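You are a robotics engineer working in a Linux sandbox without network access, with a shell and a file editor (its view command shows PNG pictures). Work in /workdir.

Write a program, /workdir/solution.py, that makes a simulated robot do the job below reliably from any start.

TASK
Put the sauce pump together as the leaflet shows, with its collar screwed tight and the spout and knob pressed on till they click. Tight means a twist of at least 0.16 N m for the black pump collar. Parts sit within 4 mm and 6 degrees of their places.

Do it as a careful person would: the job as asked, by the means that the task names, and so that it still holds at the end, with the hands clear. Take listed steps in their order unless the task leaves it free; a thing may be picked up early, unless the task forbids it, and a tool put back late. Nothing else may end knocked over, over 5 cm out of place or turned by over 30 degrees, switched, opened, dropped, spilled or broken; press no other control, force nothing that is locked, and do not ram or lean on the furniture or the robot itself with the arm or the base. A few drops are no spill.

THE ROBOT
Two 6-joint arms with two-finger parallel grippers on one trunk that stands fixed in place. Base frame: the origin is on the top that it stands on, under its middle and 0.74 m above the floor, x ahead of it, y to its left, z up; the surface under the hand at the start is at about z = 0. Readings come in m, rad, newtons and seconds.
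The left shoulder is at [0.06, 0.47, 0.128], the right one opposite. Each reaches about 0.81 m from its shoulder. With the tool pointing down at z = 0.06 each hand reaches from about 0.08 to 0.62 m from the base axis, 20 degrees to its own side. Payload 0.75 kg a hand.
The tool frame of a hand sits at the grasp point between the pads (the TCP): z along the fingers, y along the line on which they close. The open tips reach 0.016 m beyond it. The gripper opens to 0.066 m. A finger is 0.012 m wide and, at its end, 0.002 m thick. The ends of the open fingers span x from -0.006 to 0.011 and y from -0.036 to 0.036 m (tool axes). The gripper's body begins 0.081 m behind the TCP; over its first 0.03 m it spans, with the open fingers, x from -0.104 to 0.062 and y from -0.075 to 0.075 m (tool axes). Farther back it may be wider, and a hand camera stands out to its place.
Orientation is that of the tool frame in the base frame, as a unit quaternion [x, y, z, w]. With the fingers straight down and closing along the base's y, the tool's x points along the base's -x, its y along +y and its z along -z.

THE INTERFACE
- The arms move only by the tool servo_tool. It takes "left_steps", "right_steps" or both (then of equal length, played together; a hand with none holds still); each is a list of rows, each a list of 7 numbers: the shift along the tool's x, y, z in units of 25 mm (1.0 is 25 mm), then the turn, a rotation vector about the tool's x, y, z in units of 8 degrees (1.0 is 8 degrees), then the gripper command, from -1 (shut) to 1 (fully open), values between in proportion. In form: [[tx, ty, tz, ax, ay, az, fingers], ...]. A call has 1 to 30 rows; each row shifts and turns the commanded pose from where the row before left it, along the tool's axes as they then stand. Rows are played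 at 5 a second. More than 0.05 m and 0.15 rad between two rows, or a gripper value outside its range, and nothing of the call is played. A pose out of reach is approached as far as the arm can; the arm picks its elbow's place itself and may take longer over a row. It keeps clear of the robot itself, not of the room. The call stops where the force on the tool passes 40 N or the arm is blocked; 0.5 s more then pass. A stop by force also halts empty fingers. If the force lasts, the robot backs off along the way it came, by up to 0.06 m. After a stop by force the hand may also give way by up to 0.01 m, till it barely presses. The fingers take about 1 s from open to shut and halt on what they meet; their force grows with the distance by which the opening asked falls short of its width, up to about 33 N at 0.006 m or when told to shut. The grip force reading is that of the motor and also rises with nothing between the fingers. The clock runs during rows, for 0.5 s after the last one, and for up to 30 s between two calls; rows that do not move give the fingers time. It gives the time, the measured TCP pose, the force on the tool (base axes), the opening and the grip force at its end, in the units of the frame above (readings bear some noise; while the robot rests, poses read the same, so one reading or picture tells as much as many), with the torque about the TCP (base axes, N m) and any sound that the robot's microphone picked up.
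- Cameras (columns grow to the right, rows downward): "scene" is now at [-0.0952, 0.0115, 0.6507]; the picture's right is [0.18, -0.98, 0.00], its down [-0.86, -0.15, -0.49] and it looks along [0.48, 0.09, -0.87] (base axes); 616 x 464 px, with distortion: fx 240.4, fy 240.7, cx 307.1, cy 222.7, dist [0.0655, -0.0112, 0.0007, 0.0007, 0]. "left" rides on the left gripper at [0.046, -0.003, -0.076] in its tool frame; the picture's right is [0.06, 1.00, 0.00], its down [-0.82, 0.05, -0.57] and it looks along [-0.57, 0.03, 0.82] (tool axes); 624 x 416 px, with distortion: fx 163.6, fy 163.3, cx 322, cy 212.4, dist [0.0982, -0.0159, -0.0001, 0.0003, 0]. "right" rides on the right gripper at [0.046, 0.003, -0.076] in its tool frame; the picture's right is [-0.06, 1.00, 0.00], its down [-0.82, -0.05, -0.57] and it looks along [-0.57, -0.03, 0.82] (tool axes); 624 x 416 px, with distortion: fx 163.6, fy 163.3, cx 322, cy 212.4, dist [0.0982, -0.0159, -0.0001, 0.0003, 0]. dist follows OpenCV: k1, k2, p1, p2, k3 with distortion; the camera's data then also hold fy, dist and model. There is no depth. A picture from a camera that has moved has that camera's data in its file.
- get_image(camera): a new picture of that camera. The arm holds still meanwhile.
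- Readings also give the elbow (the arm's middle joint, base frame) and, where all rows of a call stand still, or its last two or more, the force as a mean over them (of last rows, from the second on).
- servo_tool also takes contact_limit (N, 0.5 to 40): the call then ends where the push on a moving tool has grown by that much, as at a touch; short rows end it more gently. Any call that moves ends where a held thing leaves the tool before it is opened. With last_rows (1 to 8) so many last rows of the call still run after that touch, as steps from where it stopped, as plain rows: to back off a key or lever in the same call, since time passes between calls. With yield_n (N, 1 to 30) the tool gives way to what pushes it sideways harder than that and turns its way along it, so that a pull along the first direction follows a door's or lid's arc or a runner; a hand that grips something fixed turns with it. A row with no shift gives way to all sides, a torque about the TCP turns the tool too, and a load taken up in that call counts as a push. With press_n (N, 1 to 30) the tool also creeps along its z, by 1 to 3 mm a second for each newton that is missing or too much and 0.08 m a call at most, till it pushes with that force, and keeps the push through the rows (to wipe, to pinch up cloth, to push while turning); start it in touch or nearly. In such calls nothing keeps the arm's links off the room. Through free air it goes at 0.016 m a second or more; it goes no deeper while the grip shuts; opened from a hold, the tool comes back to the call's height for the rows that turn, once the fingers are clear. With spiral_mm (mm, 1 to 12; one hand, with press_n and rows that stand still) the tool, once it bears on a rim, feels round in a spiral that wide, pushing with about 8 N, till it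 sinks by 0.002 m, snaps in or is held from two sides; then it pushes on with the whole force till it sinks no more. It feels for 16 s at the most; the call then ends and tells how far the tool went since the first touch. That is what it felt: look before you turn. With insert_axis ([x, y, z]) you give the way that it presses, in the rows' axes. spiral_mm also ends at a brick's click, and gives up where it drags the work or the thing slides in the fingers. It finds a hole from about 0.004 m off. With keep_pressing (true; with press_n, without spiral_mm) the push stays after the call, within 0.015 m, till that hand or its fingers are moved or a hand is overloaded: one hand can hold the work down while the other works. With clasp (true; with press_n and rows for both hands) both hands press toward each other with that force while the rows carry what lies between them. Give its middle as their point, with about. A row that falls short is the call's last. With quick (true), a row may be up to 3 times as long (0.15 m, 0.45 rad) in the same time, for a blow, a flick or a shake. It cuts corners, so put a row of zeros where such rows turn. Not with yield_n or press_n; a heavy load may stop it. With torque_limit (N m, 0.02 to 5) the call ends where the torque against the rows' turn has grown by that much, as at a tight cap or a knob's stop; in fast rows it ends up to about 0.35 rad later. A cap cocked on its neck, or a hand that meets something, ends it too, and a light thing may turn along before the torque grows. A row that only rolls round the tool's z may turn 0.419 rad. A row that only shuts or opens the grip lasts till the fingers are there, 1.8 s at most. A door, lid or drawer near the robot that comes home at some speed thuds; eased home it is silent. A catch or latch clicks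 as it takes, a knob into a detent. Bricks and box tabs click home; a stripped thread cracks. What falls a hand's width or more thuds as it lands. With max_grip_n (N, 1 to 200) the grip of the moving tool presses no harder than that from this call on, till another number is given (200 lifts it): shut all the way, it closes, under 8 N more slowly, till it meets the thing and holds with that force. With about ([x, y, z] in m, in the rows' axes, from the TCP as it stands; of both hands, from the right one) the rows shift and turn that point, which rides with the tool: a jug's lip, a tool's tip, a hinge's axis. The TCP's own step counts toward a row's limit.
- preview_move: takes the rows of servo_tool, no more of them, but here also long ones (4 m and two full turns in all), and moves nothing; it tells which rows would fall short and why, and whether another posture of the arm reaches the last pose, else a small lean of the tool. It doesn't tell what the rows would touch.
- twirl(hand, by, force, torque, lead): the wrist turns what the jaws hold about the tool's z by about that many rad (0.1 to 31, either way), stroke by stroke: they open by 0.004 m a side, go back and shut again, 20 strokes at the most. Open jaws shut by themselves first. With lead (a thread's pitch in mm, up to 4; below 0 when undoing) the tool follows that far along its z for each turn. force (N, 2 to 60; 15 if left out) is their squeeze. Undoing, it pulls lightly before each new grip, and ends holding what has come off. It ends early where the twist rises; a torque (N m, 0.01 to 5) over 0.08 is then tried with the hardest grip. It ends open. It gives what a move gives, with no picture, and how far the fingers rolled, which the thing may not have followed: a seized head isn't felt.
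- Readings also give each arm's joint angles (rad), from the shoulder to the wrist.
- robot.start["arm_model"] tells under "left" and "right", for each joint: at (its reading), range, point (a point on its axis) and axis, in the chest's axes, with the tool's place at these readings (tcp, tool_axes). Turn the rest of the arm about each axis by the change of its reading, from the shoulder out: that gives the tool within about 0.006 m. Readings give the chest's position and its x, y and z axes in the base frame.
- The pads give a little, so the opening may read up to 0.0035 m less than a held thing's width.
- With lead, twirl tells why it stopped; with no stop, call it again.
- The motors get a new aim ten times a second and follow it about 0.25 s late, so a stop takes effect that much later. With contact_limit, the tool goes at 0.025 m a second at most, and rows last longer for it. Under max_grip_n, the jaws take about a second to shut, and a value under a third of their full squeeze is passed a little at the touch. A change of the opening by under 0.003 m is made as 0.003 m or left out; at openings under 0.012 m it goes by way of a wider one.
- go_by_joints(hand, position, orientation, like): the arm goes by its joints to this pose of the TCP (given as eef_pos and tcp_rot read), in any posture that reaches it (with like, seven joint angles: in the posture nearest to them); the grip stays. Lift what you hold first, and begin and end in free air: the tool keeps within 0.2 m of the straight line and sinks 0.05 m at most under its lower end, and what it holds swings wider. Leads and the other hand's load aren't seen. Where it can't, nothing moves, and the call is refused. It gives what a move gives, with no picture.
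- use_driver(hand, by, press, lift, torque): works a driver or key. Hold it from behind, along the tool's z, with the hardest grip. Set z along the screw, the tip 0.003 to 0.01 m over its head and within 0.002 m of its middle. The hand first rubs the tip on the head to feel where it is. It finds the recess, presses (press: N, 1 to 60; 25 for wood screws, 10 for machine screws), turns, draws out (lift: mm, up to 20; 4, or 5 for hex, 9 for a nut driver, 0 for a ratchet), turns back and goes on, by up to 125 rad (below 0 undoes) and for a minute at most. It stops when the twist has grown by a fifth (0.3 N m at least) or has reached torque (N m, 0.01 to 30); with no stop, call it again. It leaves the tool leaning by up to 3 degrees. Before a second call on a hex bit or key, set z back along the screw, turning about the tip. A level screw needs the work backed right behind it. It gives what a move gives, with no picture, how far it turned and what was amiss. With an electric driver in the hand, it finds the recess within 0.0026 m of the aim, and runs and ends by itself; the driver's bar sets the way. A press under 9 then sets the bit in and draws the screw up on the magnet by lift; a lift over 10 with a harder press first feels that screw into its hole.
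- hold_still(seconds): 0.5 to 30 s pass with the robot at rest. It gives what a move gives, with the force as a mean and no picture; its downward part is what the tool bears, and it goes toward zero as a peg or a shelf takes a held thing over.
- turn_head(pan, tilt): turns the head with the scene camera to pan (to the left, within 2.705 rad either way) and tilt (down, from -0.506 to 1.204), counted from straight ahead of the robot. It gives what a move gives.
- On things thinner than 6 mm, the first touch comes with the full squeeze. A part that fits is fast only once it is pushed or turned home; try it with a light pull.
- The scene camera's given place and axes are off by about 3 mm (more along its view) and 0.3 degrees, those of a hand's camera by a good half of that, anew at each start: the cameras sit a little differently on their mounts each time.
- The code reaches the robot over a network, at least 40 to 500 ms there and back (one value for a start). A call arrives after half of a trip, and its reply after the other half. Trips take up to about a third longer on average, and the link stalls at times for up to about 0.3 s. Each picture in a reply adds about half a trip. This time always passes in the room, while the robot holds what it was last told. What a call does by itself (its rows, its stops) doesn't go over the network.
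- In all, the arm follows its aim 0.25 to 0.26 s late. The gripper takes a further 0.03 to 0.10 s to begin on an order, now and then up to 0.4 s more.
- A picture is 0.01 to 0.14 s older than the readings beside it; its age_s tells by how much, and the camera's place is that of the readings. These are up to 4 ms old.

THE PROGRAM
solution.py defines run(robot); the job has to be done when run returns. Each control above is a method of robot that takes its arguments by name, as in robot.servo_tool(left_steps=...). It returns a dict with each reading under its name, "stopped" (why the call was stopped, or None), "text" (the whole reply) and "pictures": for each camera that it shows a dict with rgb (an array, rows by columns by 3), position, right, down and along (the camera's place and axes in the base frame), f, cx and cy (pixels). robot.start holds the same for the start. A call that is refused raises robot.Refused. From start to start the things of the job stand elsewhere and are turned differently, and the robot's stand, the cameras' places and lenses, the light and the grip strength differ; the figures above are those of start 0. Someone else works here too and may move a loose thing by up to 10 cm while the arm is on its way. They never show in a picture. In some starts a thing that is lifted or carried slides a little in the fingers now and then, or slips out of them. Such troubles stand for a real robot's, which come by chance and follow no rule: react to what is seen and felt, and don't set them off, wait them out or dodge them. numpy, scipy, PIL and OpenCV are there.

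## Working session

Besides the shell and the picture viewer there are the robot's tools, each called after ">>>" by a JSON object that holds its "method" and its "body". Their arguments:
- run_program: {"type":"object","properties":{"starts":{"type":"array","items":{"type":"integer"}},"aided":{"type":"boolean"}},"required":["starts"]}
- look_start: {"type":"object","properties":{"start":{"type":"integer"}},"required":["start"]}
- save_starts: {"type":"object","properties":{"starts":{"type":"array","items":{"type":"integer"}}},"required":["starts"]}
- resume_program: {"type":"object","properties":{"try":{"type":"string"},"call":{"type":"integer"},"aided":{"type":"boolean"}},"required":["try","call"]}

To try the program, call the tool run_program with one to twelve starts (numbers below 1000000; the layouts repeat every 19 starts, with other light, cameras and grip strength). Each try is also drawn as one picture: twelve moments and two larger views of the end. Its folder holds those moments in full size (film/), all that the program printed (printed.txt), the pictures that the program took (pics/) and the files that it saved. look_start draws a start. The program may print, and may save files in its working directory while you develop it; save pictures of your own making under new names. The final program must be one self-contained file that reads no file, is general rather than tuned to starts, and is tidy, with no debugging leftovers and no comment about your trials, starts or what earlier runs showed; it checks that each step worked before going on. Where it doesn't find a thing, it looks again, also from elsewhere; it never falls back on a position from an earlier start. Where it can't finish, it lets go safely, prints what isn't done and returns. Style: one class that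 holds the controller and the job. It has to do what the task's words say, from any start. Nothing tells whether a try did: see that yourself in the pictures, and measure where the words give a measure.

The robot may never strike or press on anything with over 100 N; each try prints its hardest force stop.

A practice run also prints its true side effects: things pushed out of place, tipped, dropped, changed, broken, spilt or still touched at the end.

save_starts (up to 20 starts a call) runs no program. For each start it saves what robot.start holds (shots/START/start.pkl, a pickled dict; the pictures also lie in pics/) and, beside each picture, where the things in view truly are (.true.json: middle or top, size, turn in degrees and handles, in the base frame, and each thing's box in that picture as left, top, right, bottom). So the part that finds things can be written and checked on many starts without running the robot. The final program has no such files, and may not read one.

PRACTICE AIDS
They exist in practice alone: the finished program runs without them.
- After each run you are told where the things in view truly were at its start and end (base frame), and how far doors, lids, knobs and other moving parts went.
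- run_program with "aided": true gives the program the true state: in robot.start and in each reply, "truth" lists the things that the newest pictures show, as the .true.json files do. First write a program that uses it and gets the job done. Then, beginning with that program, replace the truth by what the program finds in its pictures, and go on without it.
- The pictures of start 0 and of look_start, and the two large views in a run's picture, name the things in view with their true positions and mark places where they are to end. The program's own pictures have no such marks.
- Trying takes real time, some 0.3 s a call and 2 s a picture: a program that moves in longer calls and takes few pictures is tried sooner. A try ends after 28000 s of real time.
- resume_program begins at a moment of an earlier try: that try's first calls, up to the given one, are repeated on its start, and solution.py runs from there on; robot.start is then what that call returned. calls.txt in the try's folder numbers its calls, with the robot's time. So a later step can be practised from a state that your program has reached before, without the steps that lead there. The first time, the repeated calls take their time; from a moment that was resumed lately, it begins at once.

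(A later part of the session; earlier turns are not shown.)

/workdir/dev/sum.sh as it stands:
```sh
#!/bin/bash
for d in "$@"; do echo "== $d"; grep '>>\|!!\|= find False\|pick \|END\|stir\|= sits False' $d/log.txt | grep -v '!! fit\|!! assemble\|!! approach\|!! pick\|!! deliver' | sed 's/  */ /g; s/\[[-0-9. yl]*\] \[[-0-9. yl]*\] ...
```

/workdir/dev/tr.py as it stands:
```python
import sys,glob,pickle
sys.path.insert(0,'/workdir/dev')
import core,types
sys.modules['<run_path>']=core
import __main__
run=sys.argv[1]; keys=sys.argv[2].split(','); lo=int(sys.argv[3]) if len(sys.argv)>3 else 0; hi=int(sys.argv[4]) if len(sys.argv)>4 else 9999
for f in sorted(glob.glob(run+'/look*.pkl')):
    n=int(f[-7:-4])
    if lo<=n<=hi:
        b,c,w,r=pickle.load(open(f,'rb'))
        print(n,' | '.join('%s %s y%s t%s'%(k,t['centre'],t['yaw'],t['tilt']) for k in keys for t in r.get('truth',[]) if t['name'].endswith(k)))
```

```bash
cd /workdir && W=200 dev/sum.sh runs/021_*
```

```text
== runs/021_start43
 24 67 pick body {cost=0.1467 hand=left tilt=15 heading=270}
 79 156 = sits False 0.0s
 80 156 pick lid {cost=0.2601 hand=left tilt=7.5 heading=270}
123 220 pick plunger {cost=0.007831 hand=right tilt=22.5 heading=120}
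177 304 pick collar {cost=0.05521 hand=right tilt=15 heading=105}
345 615 pick spout {cost=0.1577 hand=right tilt=15 heading=165}
372 663 = sits False 0.0s
373 665 stir right  0.0034 0.02618
397 718 >> heard: snap
402 725 pick knob {cost=0.2036 hand=right tilt=22.5 heading=330}
409 742 = find False 0.0s
410 742 pick knob {cost=0.1625 hand=right tilt=22.5 heading=225}
452 819 >> heard: snap
457 833 END [('well', [0.171, 0.046, 0.048], 171.0, 0), ('body', [0.171, 0.046, 0.069], -10.0, 0), ('lid', [0.171, 0.046, 0.1], -10.0, 0), ('plunger', [0.14, 0.052, 0.098], -41.0, 0), ('collar', [0.14
== runs/021_start52
 22 60 pick body {cost=0.08549 hand=left tilt=15 heading=270}
 76 150 = sits False 0.0s
 77 150 pick lid {cost=0.1431 hand=left tilt=15 heading=90}
126 228 pick plunger {cost=0.008969 hand=right tilt=22.5 heading=120}
178 316 pick collar {cost=0.02814 hand=right tilt=15 heading=60}
348 640 pick spout {cost=0.1002 hand=right tilt=15 heading=165}
395 721 >> heard: snap
400 728 pick knob {cost=0.1042 hand=right tilt=15 heading=105}
441 797 >> heard: snap
446 811 END [('well', [0.217, -0.046, 0.048], -67.0, 0), ('body', [0.217, -0.044, 0.069], -68.0, 0), ('lid', [0.217, -0.044, 0.1], -67.0, 0), ('plunger', [0.205, -0.015, 0.098], -53.0, 0), ('collar', 
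== runs/021_start53
 24 70 pick body {cost=0.1345 hand=left tilt=15 heading=270}
 83 163 pick lid {cost=0.3678 hand=left tilt=7.5 heading=255}
130 243 pick plunger {cost=0.007113 hand=right tilt=22.5 heading=120}
186 332 pick collar {cost=0.08139 hand=right tilt=22.5 heading=45}
356 647 pick spout {cost=0.1894 hand=right tilt=22.5 heading=15}
400 727 >> heard: snap
405 735 pick knob {cost=0.04838 hand=right tilt=22.5 heading=90}
446 808 >> heard: snap
451 821 END [('well', [0.343, 0.002, 0.048], -6.0, 0), ('body', [0.345, 0.002, 0.069], -7.0, 0), ('lid', [0.344, 0.002, 0.1], -6.0, 0), ('plunger', [0.314, 0.006, 0.098], -52.0, 0), ('collar', [0.314,
== runs/021_start55
 22 61 pick body {cost=0.09254 hand=left tilt=15 heading=270}
 73 141 = sits False 0.0s
 74 141 pick lid {cost=0.0912 hand=left tilt=15 heading=90}
121 208 pick plunger {cost=0.02501 hand=right tilt=30 heading=120}
173 290 pick collar {cost=0.07656 hand=right tilt=15 heading=75}
342 594 pick spout {cost=0.1013 hand=right tilt=15 heading=165}
386 670 >> heard: snap
391 676 pick knob {cost=0.006867 hand=right tilt=22.5 heading=75}
432 746 >> heard: snap
437 759 END [('well', [0.312, 0.019, 0.048], 130.0, 0), ('body', [0.311, 0.02, 0.069], -51.0, 0), ('lid', [0.311, 0.019, 0.1], -50.0, 0), ('plunger', [0.292, 0.044, 0.098], -48.0, 0), ('collar', [0.29
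== runs/021_start56
 6 11 = find False 0.5s
 24 62 pick body {cost=0.1526 hand=left tilt=7.5 heading=270}
 37 90 !! lower Trouble('the body has slid in the fingers')
 77 145 = sits False 0.0s
 78 145 pick lid {cost=0.1303 hand=left tilt=15 heading=270}
128 219 pick plunger {cost=0.008039 hand=right tilt=22.5 heading=135}
185 307 pick collar {cost=0.1986 hand=right tilt=22.5 heading=165}
353 610 pick spout {cost=0.06725 hand=right tilt=15 heading=165}
395 677 >> heard: snap
400 684 pick knob {cost=0.02934 hand=right tilt=22.5 heading=30}
406 693 = find False 0.1s
407 693 pick knob {cost=0.0979 hand=right tilt=15 heading=45}
450 761 >> heard: snap
455 774 END [('well', [0.255, -0.006, 0.048], -95.0, 0), ('body', [0.256, -0.004, 0.069], -97.0, 0), ('lid', [0.255, -0.005, 0.1], -95.0, 0), ('plunger', [0.259, 0.026, 0.098], -68.0, 0), ('collar', [
```

```bash
cd /workdir && for s in 43 52 53 55 56; do echo == $s; grep -A24 "press spout\|press knob" runs/021_start$s/log.txt | grep "bear\|snap\|press\|look" | sed 's/  */ /g' | cut -c1-210; done
```

```text
== 43
386 699 press spout
388 702 look right well:0.90 leaflet:0.83 lid:0.86 collar:0.86 spout:0.86 | err spout(-0.1 -0.8 -0.3 0.4 0.0)
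392 709 bear 6 [200.3 40.7 160.9 y139 l165.4] F [ 0.9 -0.1 7.5] T [-0.24 -0.04 0.04] w 0.0 [('plunger', [0.14, 0.052, 0.098], 0), ('spout', [0.238, 0.034, 0.129], 0)]
393 711 bear 10 [200.2 40.8 160.8 y138 l165.2] F [-1.1 -4.7 9.2] T [-0.21 -0.07 0.04] w 0.0 [('plunger', [0.14, 0.052, 0.098], 0), ('spout', [0.238, 0.034, 0.129], 0)]
394 713 bear 14 [200.2 41.0 160.7 y138 l165.2] F [ 2.4 5.9 15.4] T [-0.3 -0.07 0.07] w 0.0 [('plunger', [0.14, 0.052, 0.098], 0), ('spout', [0.238, 0.034, 0.128], 0)]
395 715 bear 18 [200.2 40.9 160.6 y139 l165.2] F [-0.2 -0.9 15.9] T [-0.09 0.02 0.04] w 0.0 [('plunger', [0.14, 0.052, 0.098], 0), ('spout', [0.238, 0.034, 0.128], 0)]
396 717 bear 22 [200.2 41.3 160.6 y138 l165.2] F [ 0.4 0.5 22. ] T [-0.37 0.04 0.09] w 0.0 [('plunger', [0.14, 0.052, 0.098], 0), ('spout', [0.238, 0.034, 0.128], 0)]
397 718 >> servo_tool None heard: snap
397 718 bear 26 [200.4 41.0 159.8 y139 l165.4] F [ -3. -10.1 20. ] T [ 0.06 -0.18 0.01] w 0.0 [('plunger', [0.14, 0.052, 0.098], 0), ('spout', [0.238, 0.034, 0.127], 0)]
398 720 bear 0 [200.4 41.5 160.0 y140 l165.4] F [0.3 0.1 8.3] T [-0.12 0.11 0.01] w 0.0 [('plunger', [0.14, 0.052, 0.098], 0), ('spout', [0.238, 0.034, 0.128], 0)]
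401 725 look right well:0.91 leaflet:0.84 lid:0.78 plunger:0.77 collar:0.83 spout:0.88 | err spout(0.2 -1.2 0.3 -0.7 0.2)
440 797 press knob
442 801 look right leaflet:0.89 lid:0.77 collar:0.87 spout:0.86 knob:0.80 | err knob(-0.6 -1.2 0.9 0.0 -0.7)
446 808 bear 6 [141.9 51.5 205.1 y91 l165.3] F [ 2.8 11.7 7. ] T [-0.24 0.09 0.02] w 0.0 [('plunger', [0.14, 0.051, 0.098], 0), ('knob', [0.14, 0.051, 0.173], 0)]
447 810 bear 10 [141.7 50.5 205.2 y92 l165.3] F [ 0.5 -1. 1.6] T [ 0.05 -0.04 0.01] w 0.0 [('plunger', [0.14, 0.051, 0.098], 0), ('knob', [0.14, 0.051, 0.173], 0)]
448 812 bear 14 [141.3 50.9 205.0 y92 l165.5] F [ 0.2 -3.9 5.7] T [-0.06 -0.04 0.01] w 0.0 [('plunger', [0.14, 0.051, 0.098], 0), ('knob', [0.14, 0.051, 0.173], 0)]
449 813 bear 18 [141.1 52.0 204.7 y91 l165.6] F [-0.7 -7.7 5.9] T [ 0.11 0.01 -0.05] w 0.0 [('plunger', [0.14, 0.052, 0.098], 0), ('knob', [0.14, 0.052, 0.173], 0)]
450 815 bear 22 [140.9 52.2 204.6 y90 l165.6] F [ 0.4 -1.4 10.5] T [ 0.14 0. -0.01] w 0.0 [('plunger', [0.14, 0.052, 0.098], 0), ('knob', [0.139, 0.052, 0.173], 0)]
451 817 bear 26 [141.0 51.6 204.5 y88 l165.7] F [ 3. 3.4 15.5] T [-0.19 0.03 0.04] w 0.0 [('plunger', [0.14, 0.052, 0.098], 0), ('knob', [0.139, 0.051, 0.173], 1)]
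452 819 >> servo_tool None heard: snap
452 819 bear 30 [140.9 51.0 203.4 y89 l166.1] F [-0.2 -3.9 13.5] T [-0.01 -0.07 0.01] w 0.0 [('plunger', [0.14, 0.051, 0.098], 0), ('knob', [0.14, 0.051, 0.172], 1)]
453 821 bear 0 [141.6 50.8 204.1 y86 l165.9] F [1.1 7.4 0.6] T [ 0.06 0.07 -0.02] w 0.0 [('plunger', [0.14, 0.052, 0.098], 0), ('knob', [0.14, 0.052, 0.172], 0)]
456 826 look right leaflet:0.88 lid:0.80 collar:0.86 spout:0.85 knob:0.83 | err knob(-0.3 -1.9 1.9 0.0 0.3)
== 52
384 701 press spout
386 704 look right well:0.87 holder:0.88 leaflet:0.84 lid:0.78 collar:0.82 spout:0.79 | err spout(0.2 -0.6 0.5 -0.0 0.1)
390 711 bear 6 [229.7 -74.7 162.0 y102 l165.1] F [-1.2 -2.1 7.1] T [ 0.04 -0.12 -0.02] w 0.0 [('plunger', [0.205, -0.016, 0.098], 0), ('spout', [0.243, -0.107, 0.129], 0)]
391 713 bear 10 [229.7 -74.7 162.0 y102 l165.1] F [0.2 1.1 9.9] T [-0.29 0.05 0.06] w 0.0 [('plunger', [0.205, -0.016, 0.098], 0), ('spout', [0.243, -0.107, 0.129], 0)]
392 715 bear 14 [229.7 -74.5 162.0 y100 l165.1] F [ 0. -0.9 13.9] T [-0.28 0.09 0.06] w 0.0 [('plunger', [0.205, -0.015, 0.098], 0), ('spout', [0.243, -0.107, 0.129], 0)]
393 717 bear 18 [229.7 -74.4 161.8 y99 l165.3] F [-2.9 -6.3 13.3] T [ 0.04 -0.12 -0.04] w 0.0 [('plunger', [0.205, -0.015, 0.098], 0), ('spout', [0.243, -0.107, 0.128], 0)]
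394 719 bear 22 [229.7 -74.3 161.7 y99 l165.4] F [-2.7 -6.4 18.8] T [-0.07 -0.06 -0.02] w 0.0 [('plunger', [0.205, -0.015, 0.098], 0), ('spout', [0.243, -0.107, 0.128], 0)]
395 721 >> servo_tool None heard: snap
395 721 bear 26 [229.6 -74.7 160.7 y99 l165.6] F [ 0. -3.9 24.9] T [-0.43 -0.01 0.06] w 0.0 [('plunger', [0.205, -0.015, 0.098], 0), ('spout', [0.243, -0.107, 0.127], 0)]
396 723 bear 0 [229.6 -74.7 161.1 y101 l165.6] F [-1.9 -2. 4.7] T [-0.03 -0.15 -0.02] w 0.0 [('plunger', [0.205, -0.015, 0.098], 0), ('spout', [0.243, -0.107, 0.128], 0)]
399 728 look right well:0.86 holder:0.88 leaflet:0.85 lid:0.78 plunger:0.83 collar:0.64 spout:0.80 | err spout(0.1 -0.9 1.0 -0.0 0.4)
431 780 press knob
433 782 look right holder:0.88 leaflet:0.85 lid:0.77 collar:0.88 spout:0.81 knob:0.80 | err knob(0.2 -0.9 1.9 0.0 2.0)
437 790 bear 6 [207.0 -16.2 205.3 y79 l166.4] F [2.9 8.3 6.9] T [-0.18 0.07 0.03] w 0.0 [('plunger', [0.205, -0.015, 0.098], 0), ('knob', [0.205, -0.015, 0.173], 0)]
438 792 bear 10 [206.9 -17.0 204.9 y80 l166.6] F [0.7 3.7 6.9] T [-0.21 -0.02 0.04] w 0.0 [('plunger', [0.205, -0.016, 0.098], 0), ('knob', [0.205, -0.016, 0.173], 0)]
439 794 bear 14 [206.8 -17.2 204.8 y80 l166.6] F [0.2 2.3 8.2] T [-0.22 0.04 0.01] w 0.0 [('plunger', [0.205, -0.016, 0.098], 0), ('knob', [0.205, -0.016, 0.173], 0)]
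440 795 bear 18 [207.1 -17.0 204.7 y79 l166.5] F [ 0.4 2.8 12.7] T [-0.26 0.08 0.04] w 0.0 [('plunger', [0.205, -0.016, 0.098], 0), ('knob', [0.205, -0.016, 0.173], 0)]
441 797 >> servo_tool None heard: snap
441 797 bear 22 [206.7 -17.8 203.8 y80 l167.0] F [-2.3 -3. 10.9] T [ 0.03 -0.11 0.05] w 0.0 [('plunger', [0.205, -0.016, 0.098], 0), ('knob', [0.205, -0.017, 0.172], 1)]
442 799 bear 0 [206.5 -17.5 204.3 y80 l167.0] F [3. 5.3 2. ] T [-0.08 0.1 0.03] w 0.0 [('plunger', [0.205, -0.016, 0.098], 0), ('knob', [0.205, -0.016, 0.172], 0)]
445 804 look right holder:0.88 leaflet:0.83 lid:0.79 collar:0.87 spout:0.78 knob:0.81 | err knob(0.2 -1.3 2.9 0.0 2.3)
== 53
388 705 press spout
390 709 look right leaflet:0.60 lid:0.77 plunger:0.67 collar:0.70 spout:0.75 | err spout(-0.4 0.1 -1.0 0.1 0.6)
394 716 bear 6 [377.8 -2.0 161.0 y40 l165.2] F [ 8.3 11.8 6.8] T [-0.18 0.18 0. ] w 0.0 [('plunger', [0.314, 0.005, 0.098], 0), ('spout', [0.413, -0.005, 0.129], 0)]
395 718 bear 10 [377.4 -2.7 161.4 y40 l165.4] F [-5.9 -7. -0.1] T [ 0.11 -0.22 0. ] w 0.0 [('plunger', [0.314, 0.005, 0.098], 0), ('spout', [0.412, -0.006, 0.129], 0)]
396 720 bear 14 [377.4 -2.5 161.2 y40 l165.4] F [0.9 1.9 8.8] T [-0.18 0.18 0. ] w 0.0 [('plunger', [0.314, 0.005, 0.098], 0), ('spout', [0.412, -0.006, 0.129], 0)]
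397 722 bear 18 [377.4 -2.5 161.2 y39 l165.6] F [-2.3 -3.7 9.2] T [-0.06 0.07 0.03] w 0.0 [('plunger', [0.314, 0.005, 0.098], 0), ('spout', [0.412, -0.006, 0.129], 0)]
398 724 bear 22 [377.4 -2.0 160.9 y39 l165.4] F [ 2.5 2.8 15.5] T [-0.14 0.21 0. ] w 0.0 [('plunger', [0.314, 0.005, 0.098], 0), ('spout', [0.412, -0.005, 0.128], 0)]
399 726 bear 26 [377.4 -1.9 160.9 y39 l165.5] F [ 1.3 0.5 16.1] T [-0.21 0.15 0.02] w 0.0 [('plunger', [0.314, 0.005, 0.098], 0), ('spout', [0.412, -0.005, 0.128], 0)]
400 727 >> servo_tool None heard: snap
400 727 bear 30 [377.3 -2.3 160.0 y37 l165.6] F [-2.8 -6.3 12.3] T [ 0.15 -0.23 -0.02] w 0.0 [('plunger', [0.314, 0.005, 0.098], 0), ('spout', [0.412, -0.006, 0.128], 0)]
401 729 bear 0 [377.3 -2.0 160.2 y37 l165.4] F [ 9.2 14.7 3. ] T [-0.15 0.17 -0.01] w 0.0 [('plunger', [0.314, 0.005, 0.098], 0), ('spout', [0.412, -0.006, 0.128], 0)]
404 735 look right leaflet:0.82 lid:0.77 plunger:0.69 collar:0.66 spout:0.77 | err spout(0.8 1.3 -0.3 0.0 0.8)
435 788 press knob
437 791 look right leaflet:0.78 lid:0.78 collar:0.80 spout:0.72 knob:0.78 | err knob(1.1 0.7 0.1 0.0 0.8)
441 798 bear 6 [315.7 6.5 204.7 y56 l165.5] F [4.4 8. 5.3] T [0.03 0.1 0.03] w 0.0 [('plunger', [0.314, 0.006, 0.098], 0), ('knob', [0.314, 0.006, 0.173], 0)]
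442 800 bear 10 [315.0 5.7 204.6 y55 l165.6] F [2.6 4.4 7.5] T [-0.19 0.05 0.01] w 0.0 [('plunger', [0.314, 0.005, 0.098], 0), ('knob', [0.313, 0.005, 0.173], 0)]
443 802 bear 14 [315.2 6.2 204.5 y56 l165.5] F [ 3.3 6.3 12. ] T [-0.19 0.14 0.01] w 0.0 [('plunger', [0.314, 0.006, 0.098], 0), ('knob', [0.314, 0.005, 0.173], 0)]
444 804 bear 18 [314.8 5.4 204.5 y56 l165.7] F [-0.1 -0.2 9.5] T [-0.15 -0.01 0.01] w 0.0 [('plunger', [0.314, 0.005, 0.098], 0), ('knob', [0.313, 0.005, 0.173], 1)]
445 806 bear 22 [314.8 5.4 204.4 y56 l165.7] F [ 0.3 0.1 11.4] T [0.09 0.02 0.04] w 0.0 [('plunger', [0.314, 0.005, 0.098], 0), ('knob', [0.313, 0.005, 0.173], 1)]
446 808 >> servo_tool None heard: snap
446 808 bear 26 [314.8 5.8 203.5 y56 l166.1] F [-4.3 -6.5 10.2] T [ 0.13 -0.07 0.04] w 0.0 [('plunger', [0.314, 0.006, 0.098], 0), ('knob', [0.314, 0.005, 0.172], 3)]
447 810 bear 0 [315.1 5.7 204.0 y55 l165.9] F [ 5.9 10.7 3.2] T [-0.06 -0.05 -0.01] w 0.0 [('plunger', [0.314, 0.006, 0.098], 0), ('knob', [0.314, 0.005, 0.172], 0)]
450 815 look right leaflet:0.71 lid:0.79 collar:0.82 spout:0.68 knob:0.81 | err knob(-0.5 -0.8 0.9 0.0 0.3)
== 55
373 647 press spout
375 650 look right well:0.88 leaflet:0.77 lid:0.71 collar:0.81 spout:0.72 knob:0.84 | err spout(0.4 -0.3 0.1 -0.5 0.3)
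379 657 bear 6 [331.6 0.9 161.9 y98 l165.1] F [1.8 2.9 1.4] T [0.02 0.06 0.01] w 0.0 [('plunger', [0.291, 0.044, 0.098], 0), ('spout', [0.354, -0.033, 0.129], 0)]
380 659 bear 10 [331.8 0.8 161.9 y98 l165.0] F [-1.7 -2.1 0.8] T [ 0.21 -0.09 -0.06] w 0.0 [('plunger', [0.291, 0.044, 0.098], 0), ('spout', [0.355, -0.033, 0.129], 0)]
381 661 bear 14 [331.8 0.8 161.9 y98 l165.0] F [-3.3 -5.7 3.7] T [ 0.15 -0.27 -0.04] w 0.0 [('plunger', [0.291, 0.044, 0.098], 0), ('spout', [0.355, -0.033, 0.129], 0)]
382 663 bear 18 [331.8 0.7 161.8 y98 l165.0] F [-2.7 -1.6 7.4] T [ 0.21 -0.08 -0.02] w 0.0 [('plunger', [0.291, 0.044, 0.098], 0), ('spout', [0.355, -0.033, 0.129], 0)]
383 664 bear 22 [331.8 0.7 161.6 y98 l165.1] F [-2.1 -3. 8.6] T [ 0.27 -0.05 -0.06] w 0.0 [('plunger', [0.291, 0.044, 0.098], 0), ('spout', [0.355, -0.033, 0.128], 0)]
384 666 bear 26 [331.6 0.4 161.6 y98 l165.1] F [-3.9 -3.8 10. ] T [ 0.23 -0.16 -0.07] w 0.0 [('plunger', [0.291, 0.043, 0.098], 0), ('spout', [0.354, -0.033, 0.128], 0)]
385 668 bear 30 [331.5 0.4 161.6 y99 l165.4] F [-3.3 -4.4 12.8] T [ 0.27 -0.14 -0.04] w 0.0 [('plunger', [0.291, 0.043, 0.098], 0), ('spout', [0.354, -0.033, 0.128], 0)]
386 670 >> servo_tool None heard: snap
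386 670 bear 34 [331.6 0.7 160.5 y99 l165.4] F [-2.4 -1.3 15. ] T [ 0.17 -0.23 -0.03] w 0.0 [('plunger', [0.291, 0.043, 0.098], 0), ('spout', [0.354, -0.033, 0.127], 0)]
387 672 bear 0 [330.8 -0.2 161.0 y100 l165.4] F [ 6. 7.4 -0.4] T [ 0.03 0.06 -0.01] w 0.0 [('plunger', [0.292, 0.044, 0.098], 0), ('spout', [0.355, -0.033, 0.128], 0)]
390 676 look right well:0.84 leaflet:0.69 lid:0.70 plunger:0.65 collar:0.70 spout:0.75 knob:0.84 | err spout(0.2 -0.4 0.8 -0.3 0.1)
420 725 press knob
422 728 look right holder:0.78 leaflet:0.85 lid:0.72 collar:0.75 spout:0.75 knob:0.78 | err knob(0.3 -0.1 0.8 0.0 1.8)
426 735 bear 6 [294.2 47.1 205.8 y59 l159.2] F [4.1 8.9 6.5] T [-0.05 0.12 -0.04] w 0.0 [('plunger', [0.292, 0.044, 0.098], 0), ('knob', [0.292, 0.044, 0.173], 0)]
427 737 bear 10 [293.8 46.8 205.8 y59 l159.2] F [-1.3 -1.4 3.6] T [ 0.15 -0.11 -0.04] w 0.0 [('plunger', [0.292, 0.044, 0.098], 0), ('knob', [0.291, 0.044, 0.173], 0)]
428 739 bear 14 [293.8 46.7 205.8 y59 l159.2] F [ 0. -2.7 5.4] T [-0.09 0.07 -0.01] w 0.0 [('plunger', [0.292, 0.044, 0.098], 0), ('knob', [0.291, 0.044, 0.173], 0)]
429 740 bear 18 [294.2 46.9 205.7 y59 l159.3] F [-0.4 -3.3 7.7] T [-0.01 -0.07 0. ] w 0.0 [('plunger', [0.292, 0.044, 0.098], 0), ('knob', [0.292, 0.044, 0.173], 0)]
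430 742 bear 22 [294.5 47.5 205.5 y59 l159.4] F [-1.6 -5. 9.2] T [ 0.07 -0.01 -0.02] w 0.0 [('plunger', [0.292, 0.044, 0.098], 0), ('knob', [0.292, 0.044, 0.173], 0)]
431 744 bear 26 [294.2 47.2 205.5 y59 l159.5] F [-0.3 0.3 13. ] T [ 0.05 -0.06 -0.01] w 0.0 [('plunger', [0.292, 0.044, 0.098], 0), ('knob', [0.292, 0.044, 0.173], 1)]
432 746 >> servo_tool None heard: snap
432 746 bear 30 [293.5 45.9 204.5 y59 l159.7] F [-3.2 -5.5 11.5] T [ 0.33 -0.03 0.03] w 0.0 [('plunger', [0.292, 0.044, 0.098], 1), ('knob', [0.291, 0.043, 0.172], 1)]
433 748 bear 0 [293.2 44.7 204.8 y60 l159.7] F [ 2.4 4.4 -1.6] T [ 0.25 -0.03 0.03] w 0.0 [('plunger', [0.292, 0.044, 0.098], 0), ('knob', [0.292, 0.044, 0.172], 0)]
436 752 look right holder:0.80 leaflet:0.84 lid:0.72 collar:0.75 spout:0.75 knob:0.80 | err knob(0.2 -0.4 1.7 0.0 1.8)
== 56
386 663 press spout
388 666 look right well:0.89 holder:0.83 leaflet:0.89 lid:0.82 collar:0.84 spout:0.83 | err spout(-0.0 -0.6 1.2 -0.2 1.2)
392 672 bear 6 [254.0 -33.4 162.2 y72 l166.0] F [ 0.8 -0.2 9.9] T [-0.28 0.15 0.01] w 0.0 [('plunger', [0.259, 0.026, 0.098], 0), ('spout', [0.248, -0.072, 0.129], 0)]
393 674 bear 10 [254.1 -33.5 162.1 y71 l165.8] F [ 2.5 1.5 12.8] T [-0.29 0.13 0.05] w 0.0 [('plunger', [0.259, 0.026, 0.098], 0), ('spout', [0.248, -0.072, 0.129], 0)]
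394 676 bear 14 [253.8 -33.3 162.0 y69 l165.8] F [-1.5 -3.9 8.8] T [ 0.14 -0.13 0.02] w 0.0 [('plunger', [0.259, 0.026, 0.098], 0), ('spout', [0.247, -0.072, 0.128], 0)]
395 677 >> servo_tool None heard: snap
395 677 bear 18 [253.6 -33.5 161.3 y69 l165.8] F [ 0.6 3. 17.4] T [-0.23 0.03 -0.01] w 0.0 [('plunger', [0.259, 0.026, 0.098], 0), ('spout', [0.247, -0.072, 0.127], 0)]
396 679 bear 0 [253.6 -33.5 161.5 y67 l165.8] F [-2.4 -5.4 3.5] T [ 0.04 -0.04 0.03] w 0.0 [('plunger', [0.259, 0.026, 0.098], 0), ('spout', [0.247, -0.072, 0.128], 0)]
399 684 look right well:0.88 holder:0.88 leaflet:0.88 lid:0.81 plunger:0.83 collar:0.88 spout:0.83 | err spout(0.1 -0.6 1.9 -0.2 1.2)
437 739 press knob
439 742 look right holder:0.89 leaflet:0.87 lid:0.85 collar:0.87 spout:0.81 knob:0.80 | err knob(0.6 -0.4 0.8 0.0 1.3)
443 749 bear 6 [260.1 27.1 205.8 y52 l166.5] F [2. 6.1 3.3] T [-0.21 0.09 -0.03] w 0.0 [('plunger', [0.259, 0.026, 0.098], 0), ('knob', [0.259, 0.026, 0.173], 0)]
444 750 bear 10 [260.6 26.9 205.5 y51 l166.5] F [1.1 2.4 6.8] T [-0.18 0.15 0.05] w 0.0 [('plunger', [0.26, 0.026, 0.098], 0), ('knob', [0.26, 0.026, 0.173], 0)]
445 752 bear 14 [260.8 27.4 205.3 y51 l166.4] F [-4. -8.5 5.5] T [ 0.17 -0.06 -0.03] w 0.0 [('plunger', [0.26, 0.026, 0.098], 0), ('knob', [0.26, 0.027, 0.173], 0)]
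446 754 bear 18 [261.0 27.7 205.3 y51 l166.3] F [ 1.8 4.6 12.9] T [-0.27 0.11 0. ] w 0.0 [('plunger', [0.26, 0.026, 0.098], 0), ('knob', [0.261, 0.027, 0.173], 0)]
447 756 bear 22 [260.8 27.3 205.2 y50 l166.4] F [-0.7 -0.1 14. ] T [-0.27 -0.07 -0.02] w 0.0 [('plunger', [0.26, 0.026, 0.098], 0), ('knob', [0.26, 0.026, 0.173], 0)]
448 758 bear 26 [260.8 26.9 205.1 y50 l166.6] F [ 1.2 3.4 17.7] T [-0.1 -0.01 -0.02] w 0.0 [('plunger', [0.26, 0.026, 0.098], 0), ('knob', [0.26, 0.026, 0.173], 0)]
449 760 bear 30 [260.6 27.0 204.5 y48 l166.7] F [-2.4 -4.7 14.2] T [ 0.04 -0.06 0. ] w 0.0 [('plunger', [0.26, 0.026, 0.098], 0), ('knob', [0.26, 0.026, 0.173], 2)]
450 761 >> servo_tool None heard: snap
450 761 bear 34 [260.3 26.9 204.0 y47 l166.7] F [-0.7 -3.4 18.2] T [-0.22 -0.06 -0.02] w 0.0 [('plunger', [0.26, 0.026, 0.098], 0), ('knob', [0.26, 0.026, 0.172], 0)]
451 763 bear 0 [260.2 26.6 204.6 y49 l166.6] F [ 4.4 10.5 3.3] T [-0.12 0.1 0.01] w 0.0 [('plunger', [0.259, 0.026, 0.098], 0), ('knob', [0.26, 0.025, 0.172], 0)]
454 768 look right holder:0.90 leaflet:0.88 lid:0.83 collar:0.88 spout:0.82 knob:0.83 | err knob(0.1 -0.7 1.8 0.0 1.6)
```

```bash
cd /workdir && grep -n -A26 "^40[02] .*pick knob" runs/021_start43/log.txt | sed 's/  */ /g' | cut -c1-200 | head -50; python3 dev/tr.py runs/021_start43 knob 395 420; grep -A22 "^400 .*pick knob" runs/021_start56/log.txt | sed 's/  */ /g' | cut -c1-200;  python3 dev/tr.py runs/021_start56 knob 395 420
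```

```text
666:402 725 pick knob {cost=0.2036 hand=right tilt=22.5 heading=330}
667-402 725 approach right knob [-1.7 1.0 31.0 y-30 l157.5]
668-402 725 park left
669-402 725 travel right [161.2 -303.1 81.8 y-78 l157.5]
670-404 738 glide right z 83.1 err [2.1 1.4 1.1] 0.4 F [ 2. 6. -0.2] w 59.9 T 0.03
671-405 738 look right holder:0.88 knob:-0.12 | err knob(-43.7 45.0 0.0 0.0 0.0)
672-406 738 look scene well:0.90 holder:0.89 leaflet:0.90 lid:0.88 plunger:0.87 collar:0.88 spout:0.88 | err knob(-43.8 45.0 0.0 0.0 0.0)
673-406 738 lose knob
674-406 738 doubt knob
675-406 738 !! approach Trouble('the knob is not where it was expected')
676-406 738 !! pick Trouble('the knob is not where it was expected')
677-406 738 !! fit Trouble('the knob is not where it was expected')
678-406 738 back_off
679-406 738 raise_hand right 0.06
680-407 742 push right z 141.1 err [-1.1 -0. -1.7] 0.3 F [ 1.2 1.1 -4.1] w 59.9 T -0.01
681-407 742 fit knob
682-408 742 look scene well:0.90 holder:0.89 leaflet:0.90 lid:0.88 plunger:0.87 collar:0.88 spout:0.87 | err 
683-409 742 look left well:0.89 leaflet:0.91 | err 
684-409 742 find {} knob .
685-409 742 = find False 0.0s
686-410 742 look right holder:0.89 | err 
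687-410 742 find {} knob .
688-410 742 = find True 0.2s
689-410 742 goals knob
690-410 742 plan knob .
691-410 742 = plan {cost=0.1625 hand=right tilt=22.5 heading=225} 0.1s
692-410 742 = goals . 0.1s
401 knob [0.167, -0.326, 0.014] y2.0 t0
402 knob [0.167, -0.326, 0.014] y2.0 t0
405 knob [0.21, -0.371, 0.014] y2.0 t0
406 knob [0.21, -0.371, 0.014] y2.0 t0
408 knob [0.21, -0.371, 0.014] y2.0 t0
409 knob [0.21, -0.371, 0.014] y2.0 t0
410 knob [0.21, -0.371, 0.014] y2.0 t0
413 knob [0.21, -0.371, 0.014] y2.0 t0
415 knob [0.21, -0.371, 0.014] y2.0 t0
418 knob [0.21, -0.371, 0.014] y2.0 t0
420 knob [0.21, -0.371, 0.014] y2.0 t0
400 684 pick knob {cost=0.02934 hand=right tilt=22.5 heading=30}
400 684 approach right knob [-1.7 -1.0 31.0 y30 l157.5]
400 684 park left
400 684 travel right [447.2 -358.4 81.8 y-5 l157.5]
401 690 glide right z 81.4 err [ 1.1 -1.3 -0.4] 0.4 F [ 6.9 1. -0.8] w 60.1 T -0.10
402 690 look right leaflet:0.91 knob:-0.02 | err knob(52.0 8.2 0.0 0.0 0.0)
403 690 look scene well:0.90 holder:0.88 leaflet:0.90 lid:0.88 plunger:0.86 collar:0.89 spout:0.80 knob:-0.14 | err knob(51.9 8.2 0.0 0.0 0.0)
403 690 lose knob
403 690 doubt knob
403 690 !! approach Trouble('the knob is not where it was expected')
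403 690 !! pick Trouble('the knob is not where it was expected')
403 690 !! fit Trouble('the knob is not where it was expected')
403 690 back_off
403 690 raise_hand right 0.06
404 693 push right z 141.5 err [-1.3 2.7 0.5] 0.4 F [ 1.1 0.3 -5.1] w 60.1 T 0.02
404 693 fit knob
405 693 look scene well:0.90 holder:0.88 leaflet:0.90 lid:0.88 plunger:0.87 collar:0.89 spout:0.81 | err 
406 693 look left well:0.84 holder:0.87 lid:0.86 | err 
406 693 find {} knob .
406 693 = find False 0.1s
407 693 look right leaflet:0.89 | err 
407 693 find {} knob .
407 693 = find True 0.3s
399 knob [0.47, -0.361, 0.014] y-20.0 t0
400 knob [0.47, -0.361, 0.014] y-20.0 t0
402 knob [0.418, -0.369, 0.014] y-20.0 t0
403 knob [0.418, -0.369, 0.014] y-20.0 t0
405 knob [0.418, -0.369, 0.014] y-20.0 t0
406 knob [0.418, -0.369, 0.014] y-20.0 t0
407 knob [0.418, -0.369, 0.014] y-20.0 t0
409 knob [0.418, -0.369, 0.014] y-20.0 t0
411 knob [0.418, -0.369, 0.014] y-20.0 t0
414 knob [0.418, -0.369, 0.014] y-20.0 t0
417 knob [0.42, -0.369, 0.046] y-20.0 t1
419 knob [0.26, 0.029, 0.204] y14.0 t2
420 knob [0.26, 0.029, 0.204] y14.0 t2
```

```bash
cd /workdir && sed -n '/pick body/,/^ 5[0-9]/p' runs/021_start56/log.txt | sed 's/  */ /g' | cut -c1-200 | head -60; python3 dev/tr.py runs/021_start56 body 24 50
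```

```text
 24 62 pick body {cost=0.1526 hand=left tilt=7.5 heading=270}
 24 62 approach left body [-31.0 -0.7 105.2 y-90 l172.5]
 24 62 park right
 24 62 travel left [390.8 231.5 159.7 y-4 l172.5]
 25 69 glide left z 158.3 err [-1.4 0.9 -1.4] 0.5 F [-0.8 1.3 2.6] w 51.2 T 0.01
 26 69 look left leaflet:0.86 body:0.83 collar:0.88 | err body(1.2 0.8 0.0 -0.2 0.0)
 27 72 glide left z 136.2 err [ 0.9 -2.9 3.3] 0.2 F [-0.3 -0.2 2.6] w 51.2 T -0.01
 28 72 look left leaflet:0.88 body:0.81 collar:0.87 | err body(1.2 0.7 0.0 -0.4 0.0)
 29 74 glide left z 110.8 err [-0.2 1.4 -0.4] 0.3 F [0.2 0.1 3. ] w 51.2 T 0.02
 30 75 glide left z 104.3 err [ 0.9 -0.1 -0.9] 0.1 F [ 1.4 -0.6 3. ] w 51.2 T 0.00
 31 75 look left leaflet:0.88 body:0.83 | err body(1.2 0.7 0.0 -0.4 0.0)
 32 78 squeeze left 0 -> 29.7 29.1
 32 78 raise_hand left 0.03
 33 80 push left z 132.0 err [-1.5 0.1 -2.4] 0.7 F [ 1.4 -0.9 -9.2] w 29.7 T -0.02
 34 80 look left leaflet:0.86 body:0.80 collar:0.87 | err body(1.0 0.9 -0.4 -0.5 -0.2)
 34 80 in hand body grip pt [3.3 0.2 9.2] axis [-0.133 0. -0.991] world [396.2 261.4 27.6 y86 l0.8]
 34 80 deliver body .
 34 80 plan body .
 34 80 = plan {cost=0.08894 hand=left} 0.0s
 34 80 lower body {cost=0.08894 hand=left}
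 34 80 park right
 34 80 travel left [253.7 27.7 221.5 y176 l172.4]
 36 90 glide left z 218.0 err [-0.4 0.7 -3.5] 0.7 F [ 7. -17.4 1.3] w 29.7 T 0.01
 37 90 look left well:0.85 holder:0.88 body:0.82 lid:0.78 collar:0.70 | err body(1.2 -0.3 0.4 0.2 -0.1)
 37 90 in hand body grip pt [ 4.1 0.3 15.3] axis [-0.127 0.002 -0.992] world [248.7 -2.4 106.4 y-99 l0.9]
 37 90 !! lower Trouble('the body has slid in the fingers')
 37 90 raise_hand left 0.01058
 38 93 push left z 229.2 err [1.5 0.2 1.3] 0.6 F [-5.8 12.5 -9.7] w 29.7 T -0.02
 38 93 !! deliver Trouble('the body has slid in the fingers')
 38 93 !! fit Trouble('the body has slid in the fingers')
 38 93 back_off
 38 93 fit body
 39 93 look scene well:0.91 holder:0.88 leaflet:0.90 body:0.89 lid:0.88 plunger:0.88 spout:0.88 knob:0.88 | err 
 39 93 goals body
 39 93 later_cost [0.0 0.0 12.0 y0 l0.0]
 39 93 plan lid .
 39 93 = plan {cost=0.07815 hand=left tilt=15 heading=270} 0.2s
 39 93 plan plunger .
 39 93 = plan {cost=0.007433 hand=right tilt=22.5 heading=135} 0.2s
 39 93 plan collar .
 39 93 = plan {cost=0.1897 hand=right tilt=22.5 heading=165} 0.6s
 39 93 plan spout .
 39 93 = plan {cost=0.1578 hand=right tilt=22.5 heading=0} 0.1s
 39 93 plan knob .
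 39 93 = plan {cost=0.03746 hand=right tilt=22.5 heading=30} 0.1s
 39 93 = later_cost 0.4705 1.2s
 39 93 later_cost [0.0 0.0 12.0 y180 l0.0]
 39 93 plan lid .
 39 93 = plan {cost=0.1284 hand=left tilt=15 heading=270} 0.2s
 39 93 plan plunger .
 39 93 = plan {cost=0.007802 hand=right tilt=22.5 heading=135} 0.1s
 39 93 plan collar .
 39 93 = plan {cost=0.1901 hand=right tilt=22.5 heading=165} 0.6s
 39 93 plan spout .
 39 93 = plan {cost=0.06748 hand=right tilt=15 heading=165} 0.1s
 39 93 plan knob .
 39 93 = plan {cost=0.03778 hand=right tilt=22.5 heading=30} 0.1s
 39 93 = later_cost 0.4742 1.1s
 39 93 plan body .
 39 93 = plan {cost=0.0866 hand=left} 0.0s
24 body [0.4, 0.258, 0.057] y86.0 t0
26 body [0.4, 0.258, 0.057] y86.0 t0
28 body [0.4, 0.258, 0.057] y86.0 t0
31 body [0.4, 0.258, 0.057] y86.0 t0
34 body [0.398, 0.258, 0.085] y86.0 t1
37 body [0.25, -0.005, 0.163] y-99.0 t1
39 body [0.252, -0.005, 0.175] y-99.0 t1
41 body [0.253, -0.007, 0.174] y-95.0 t1
42 body [0.253, -0.007, 0.174] y-95.0 t1
46 body [0.255, -0.006, 0.162] y-95.0 t1
```

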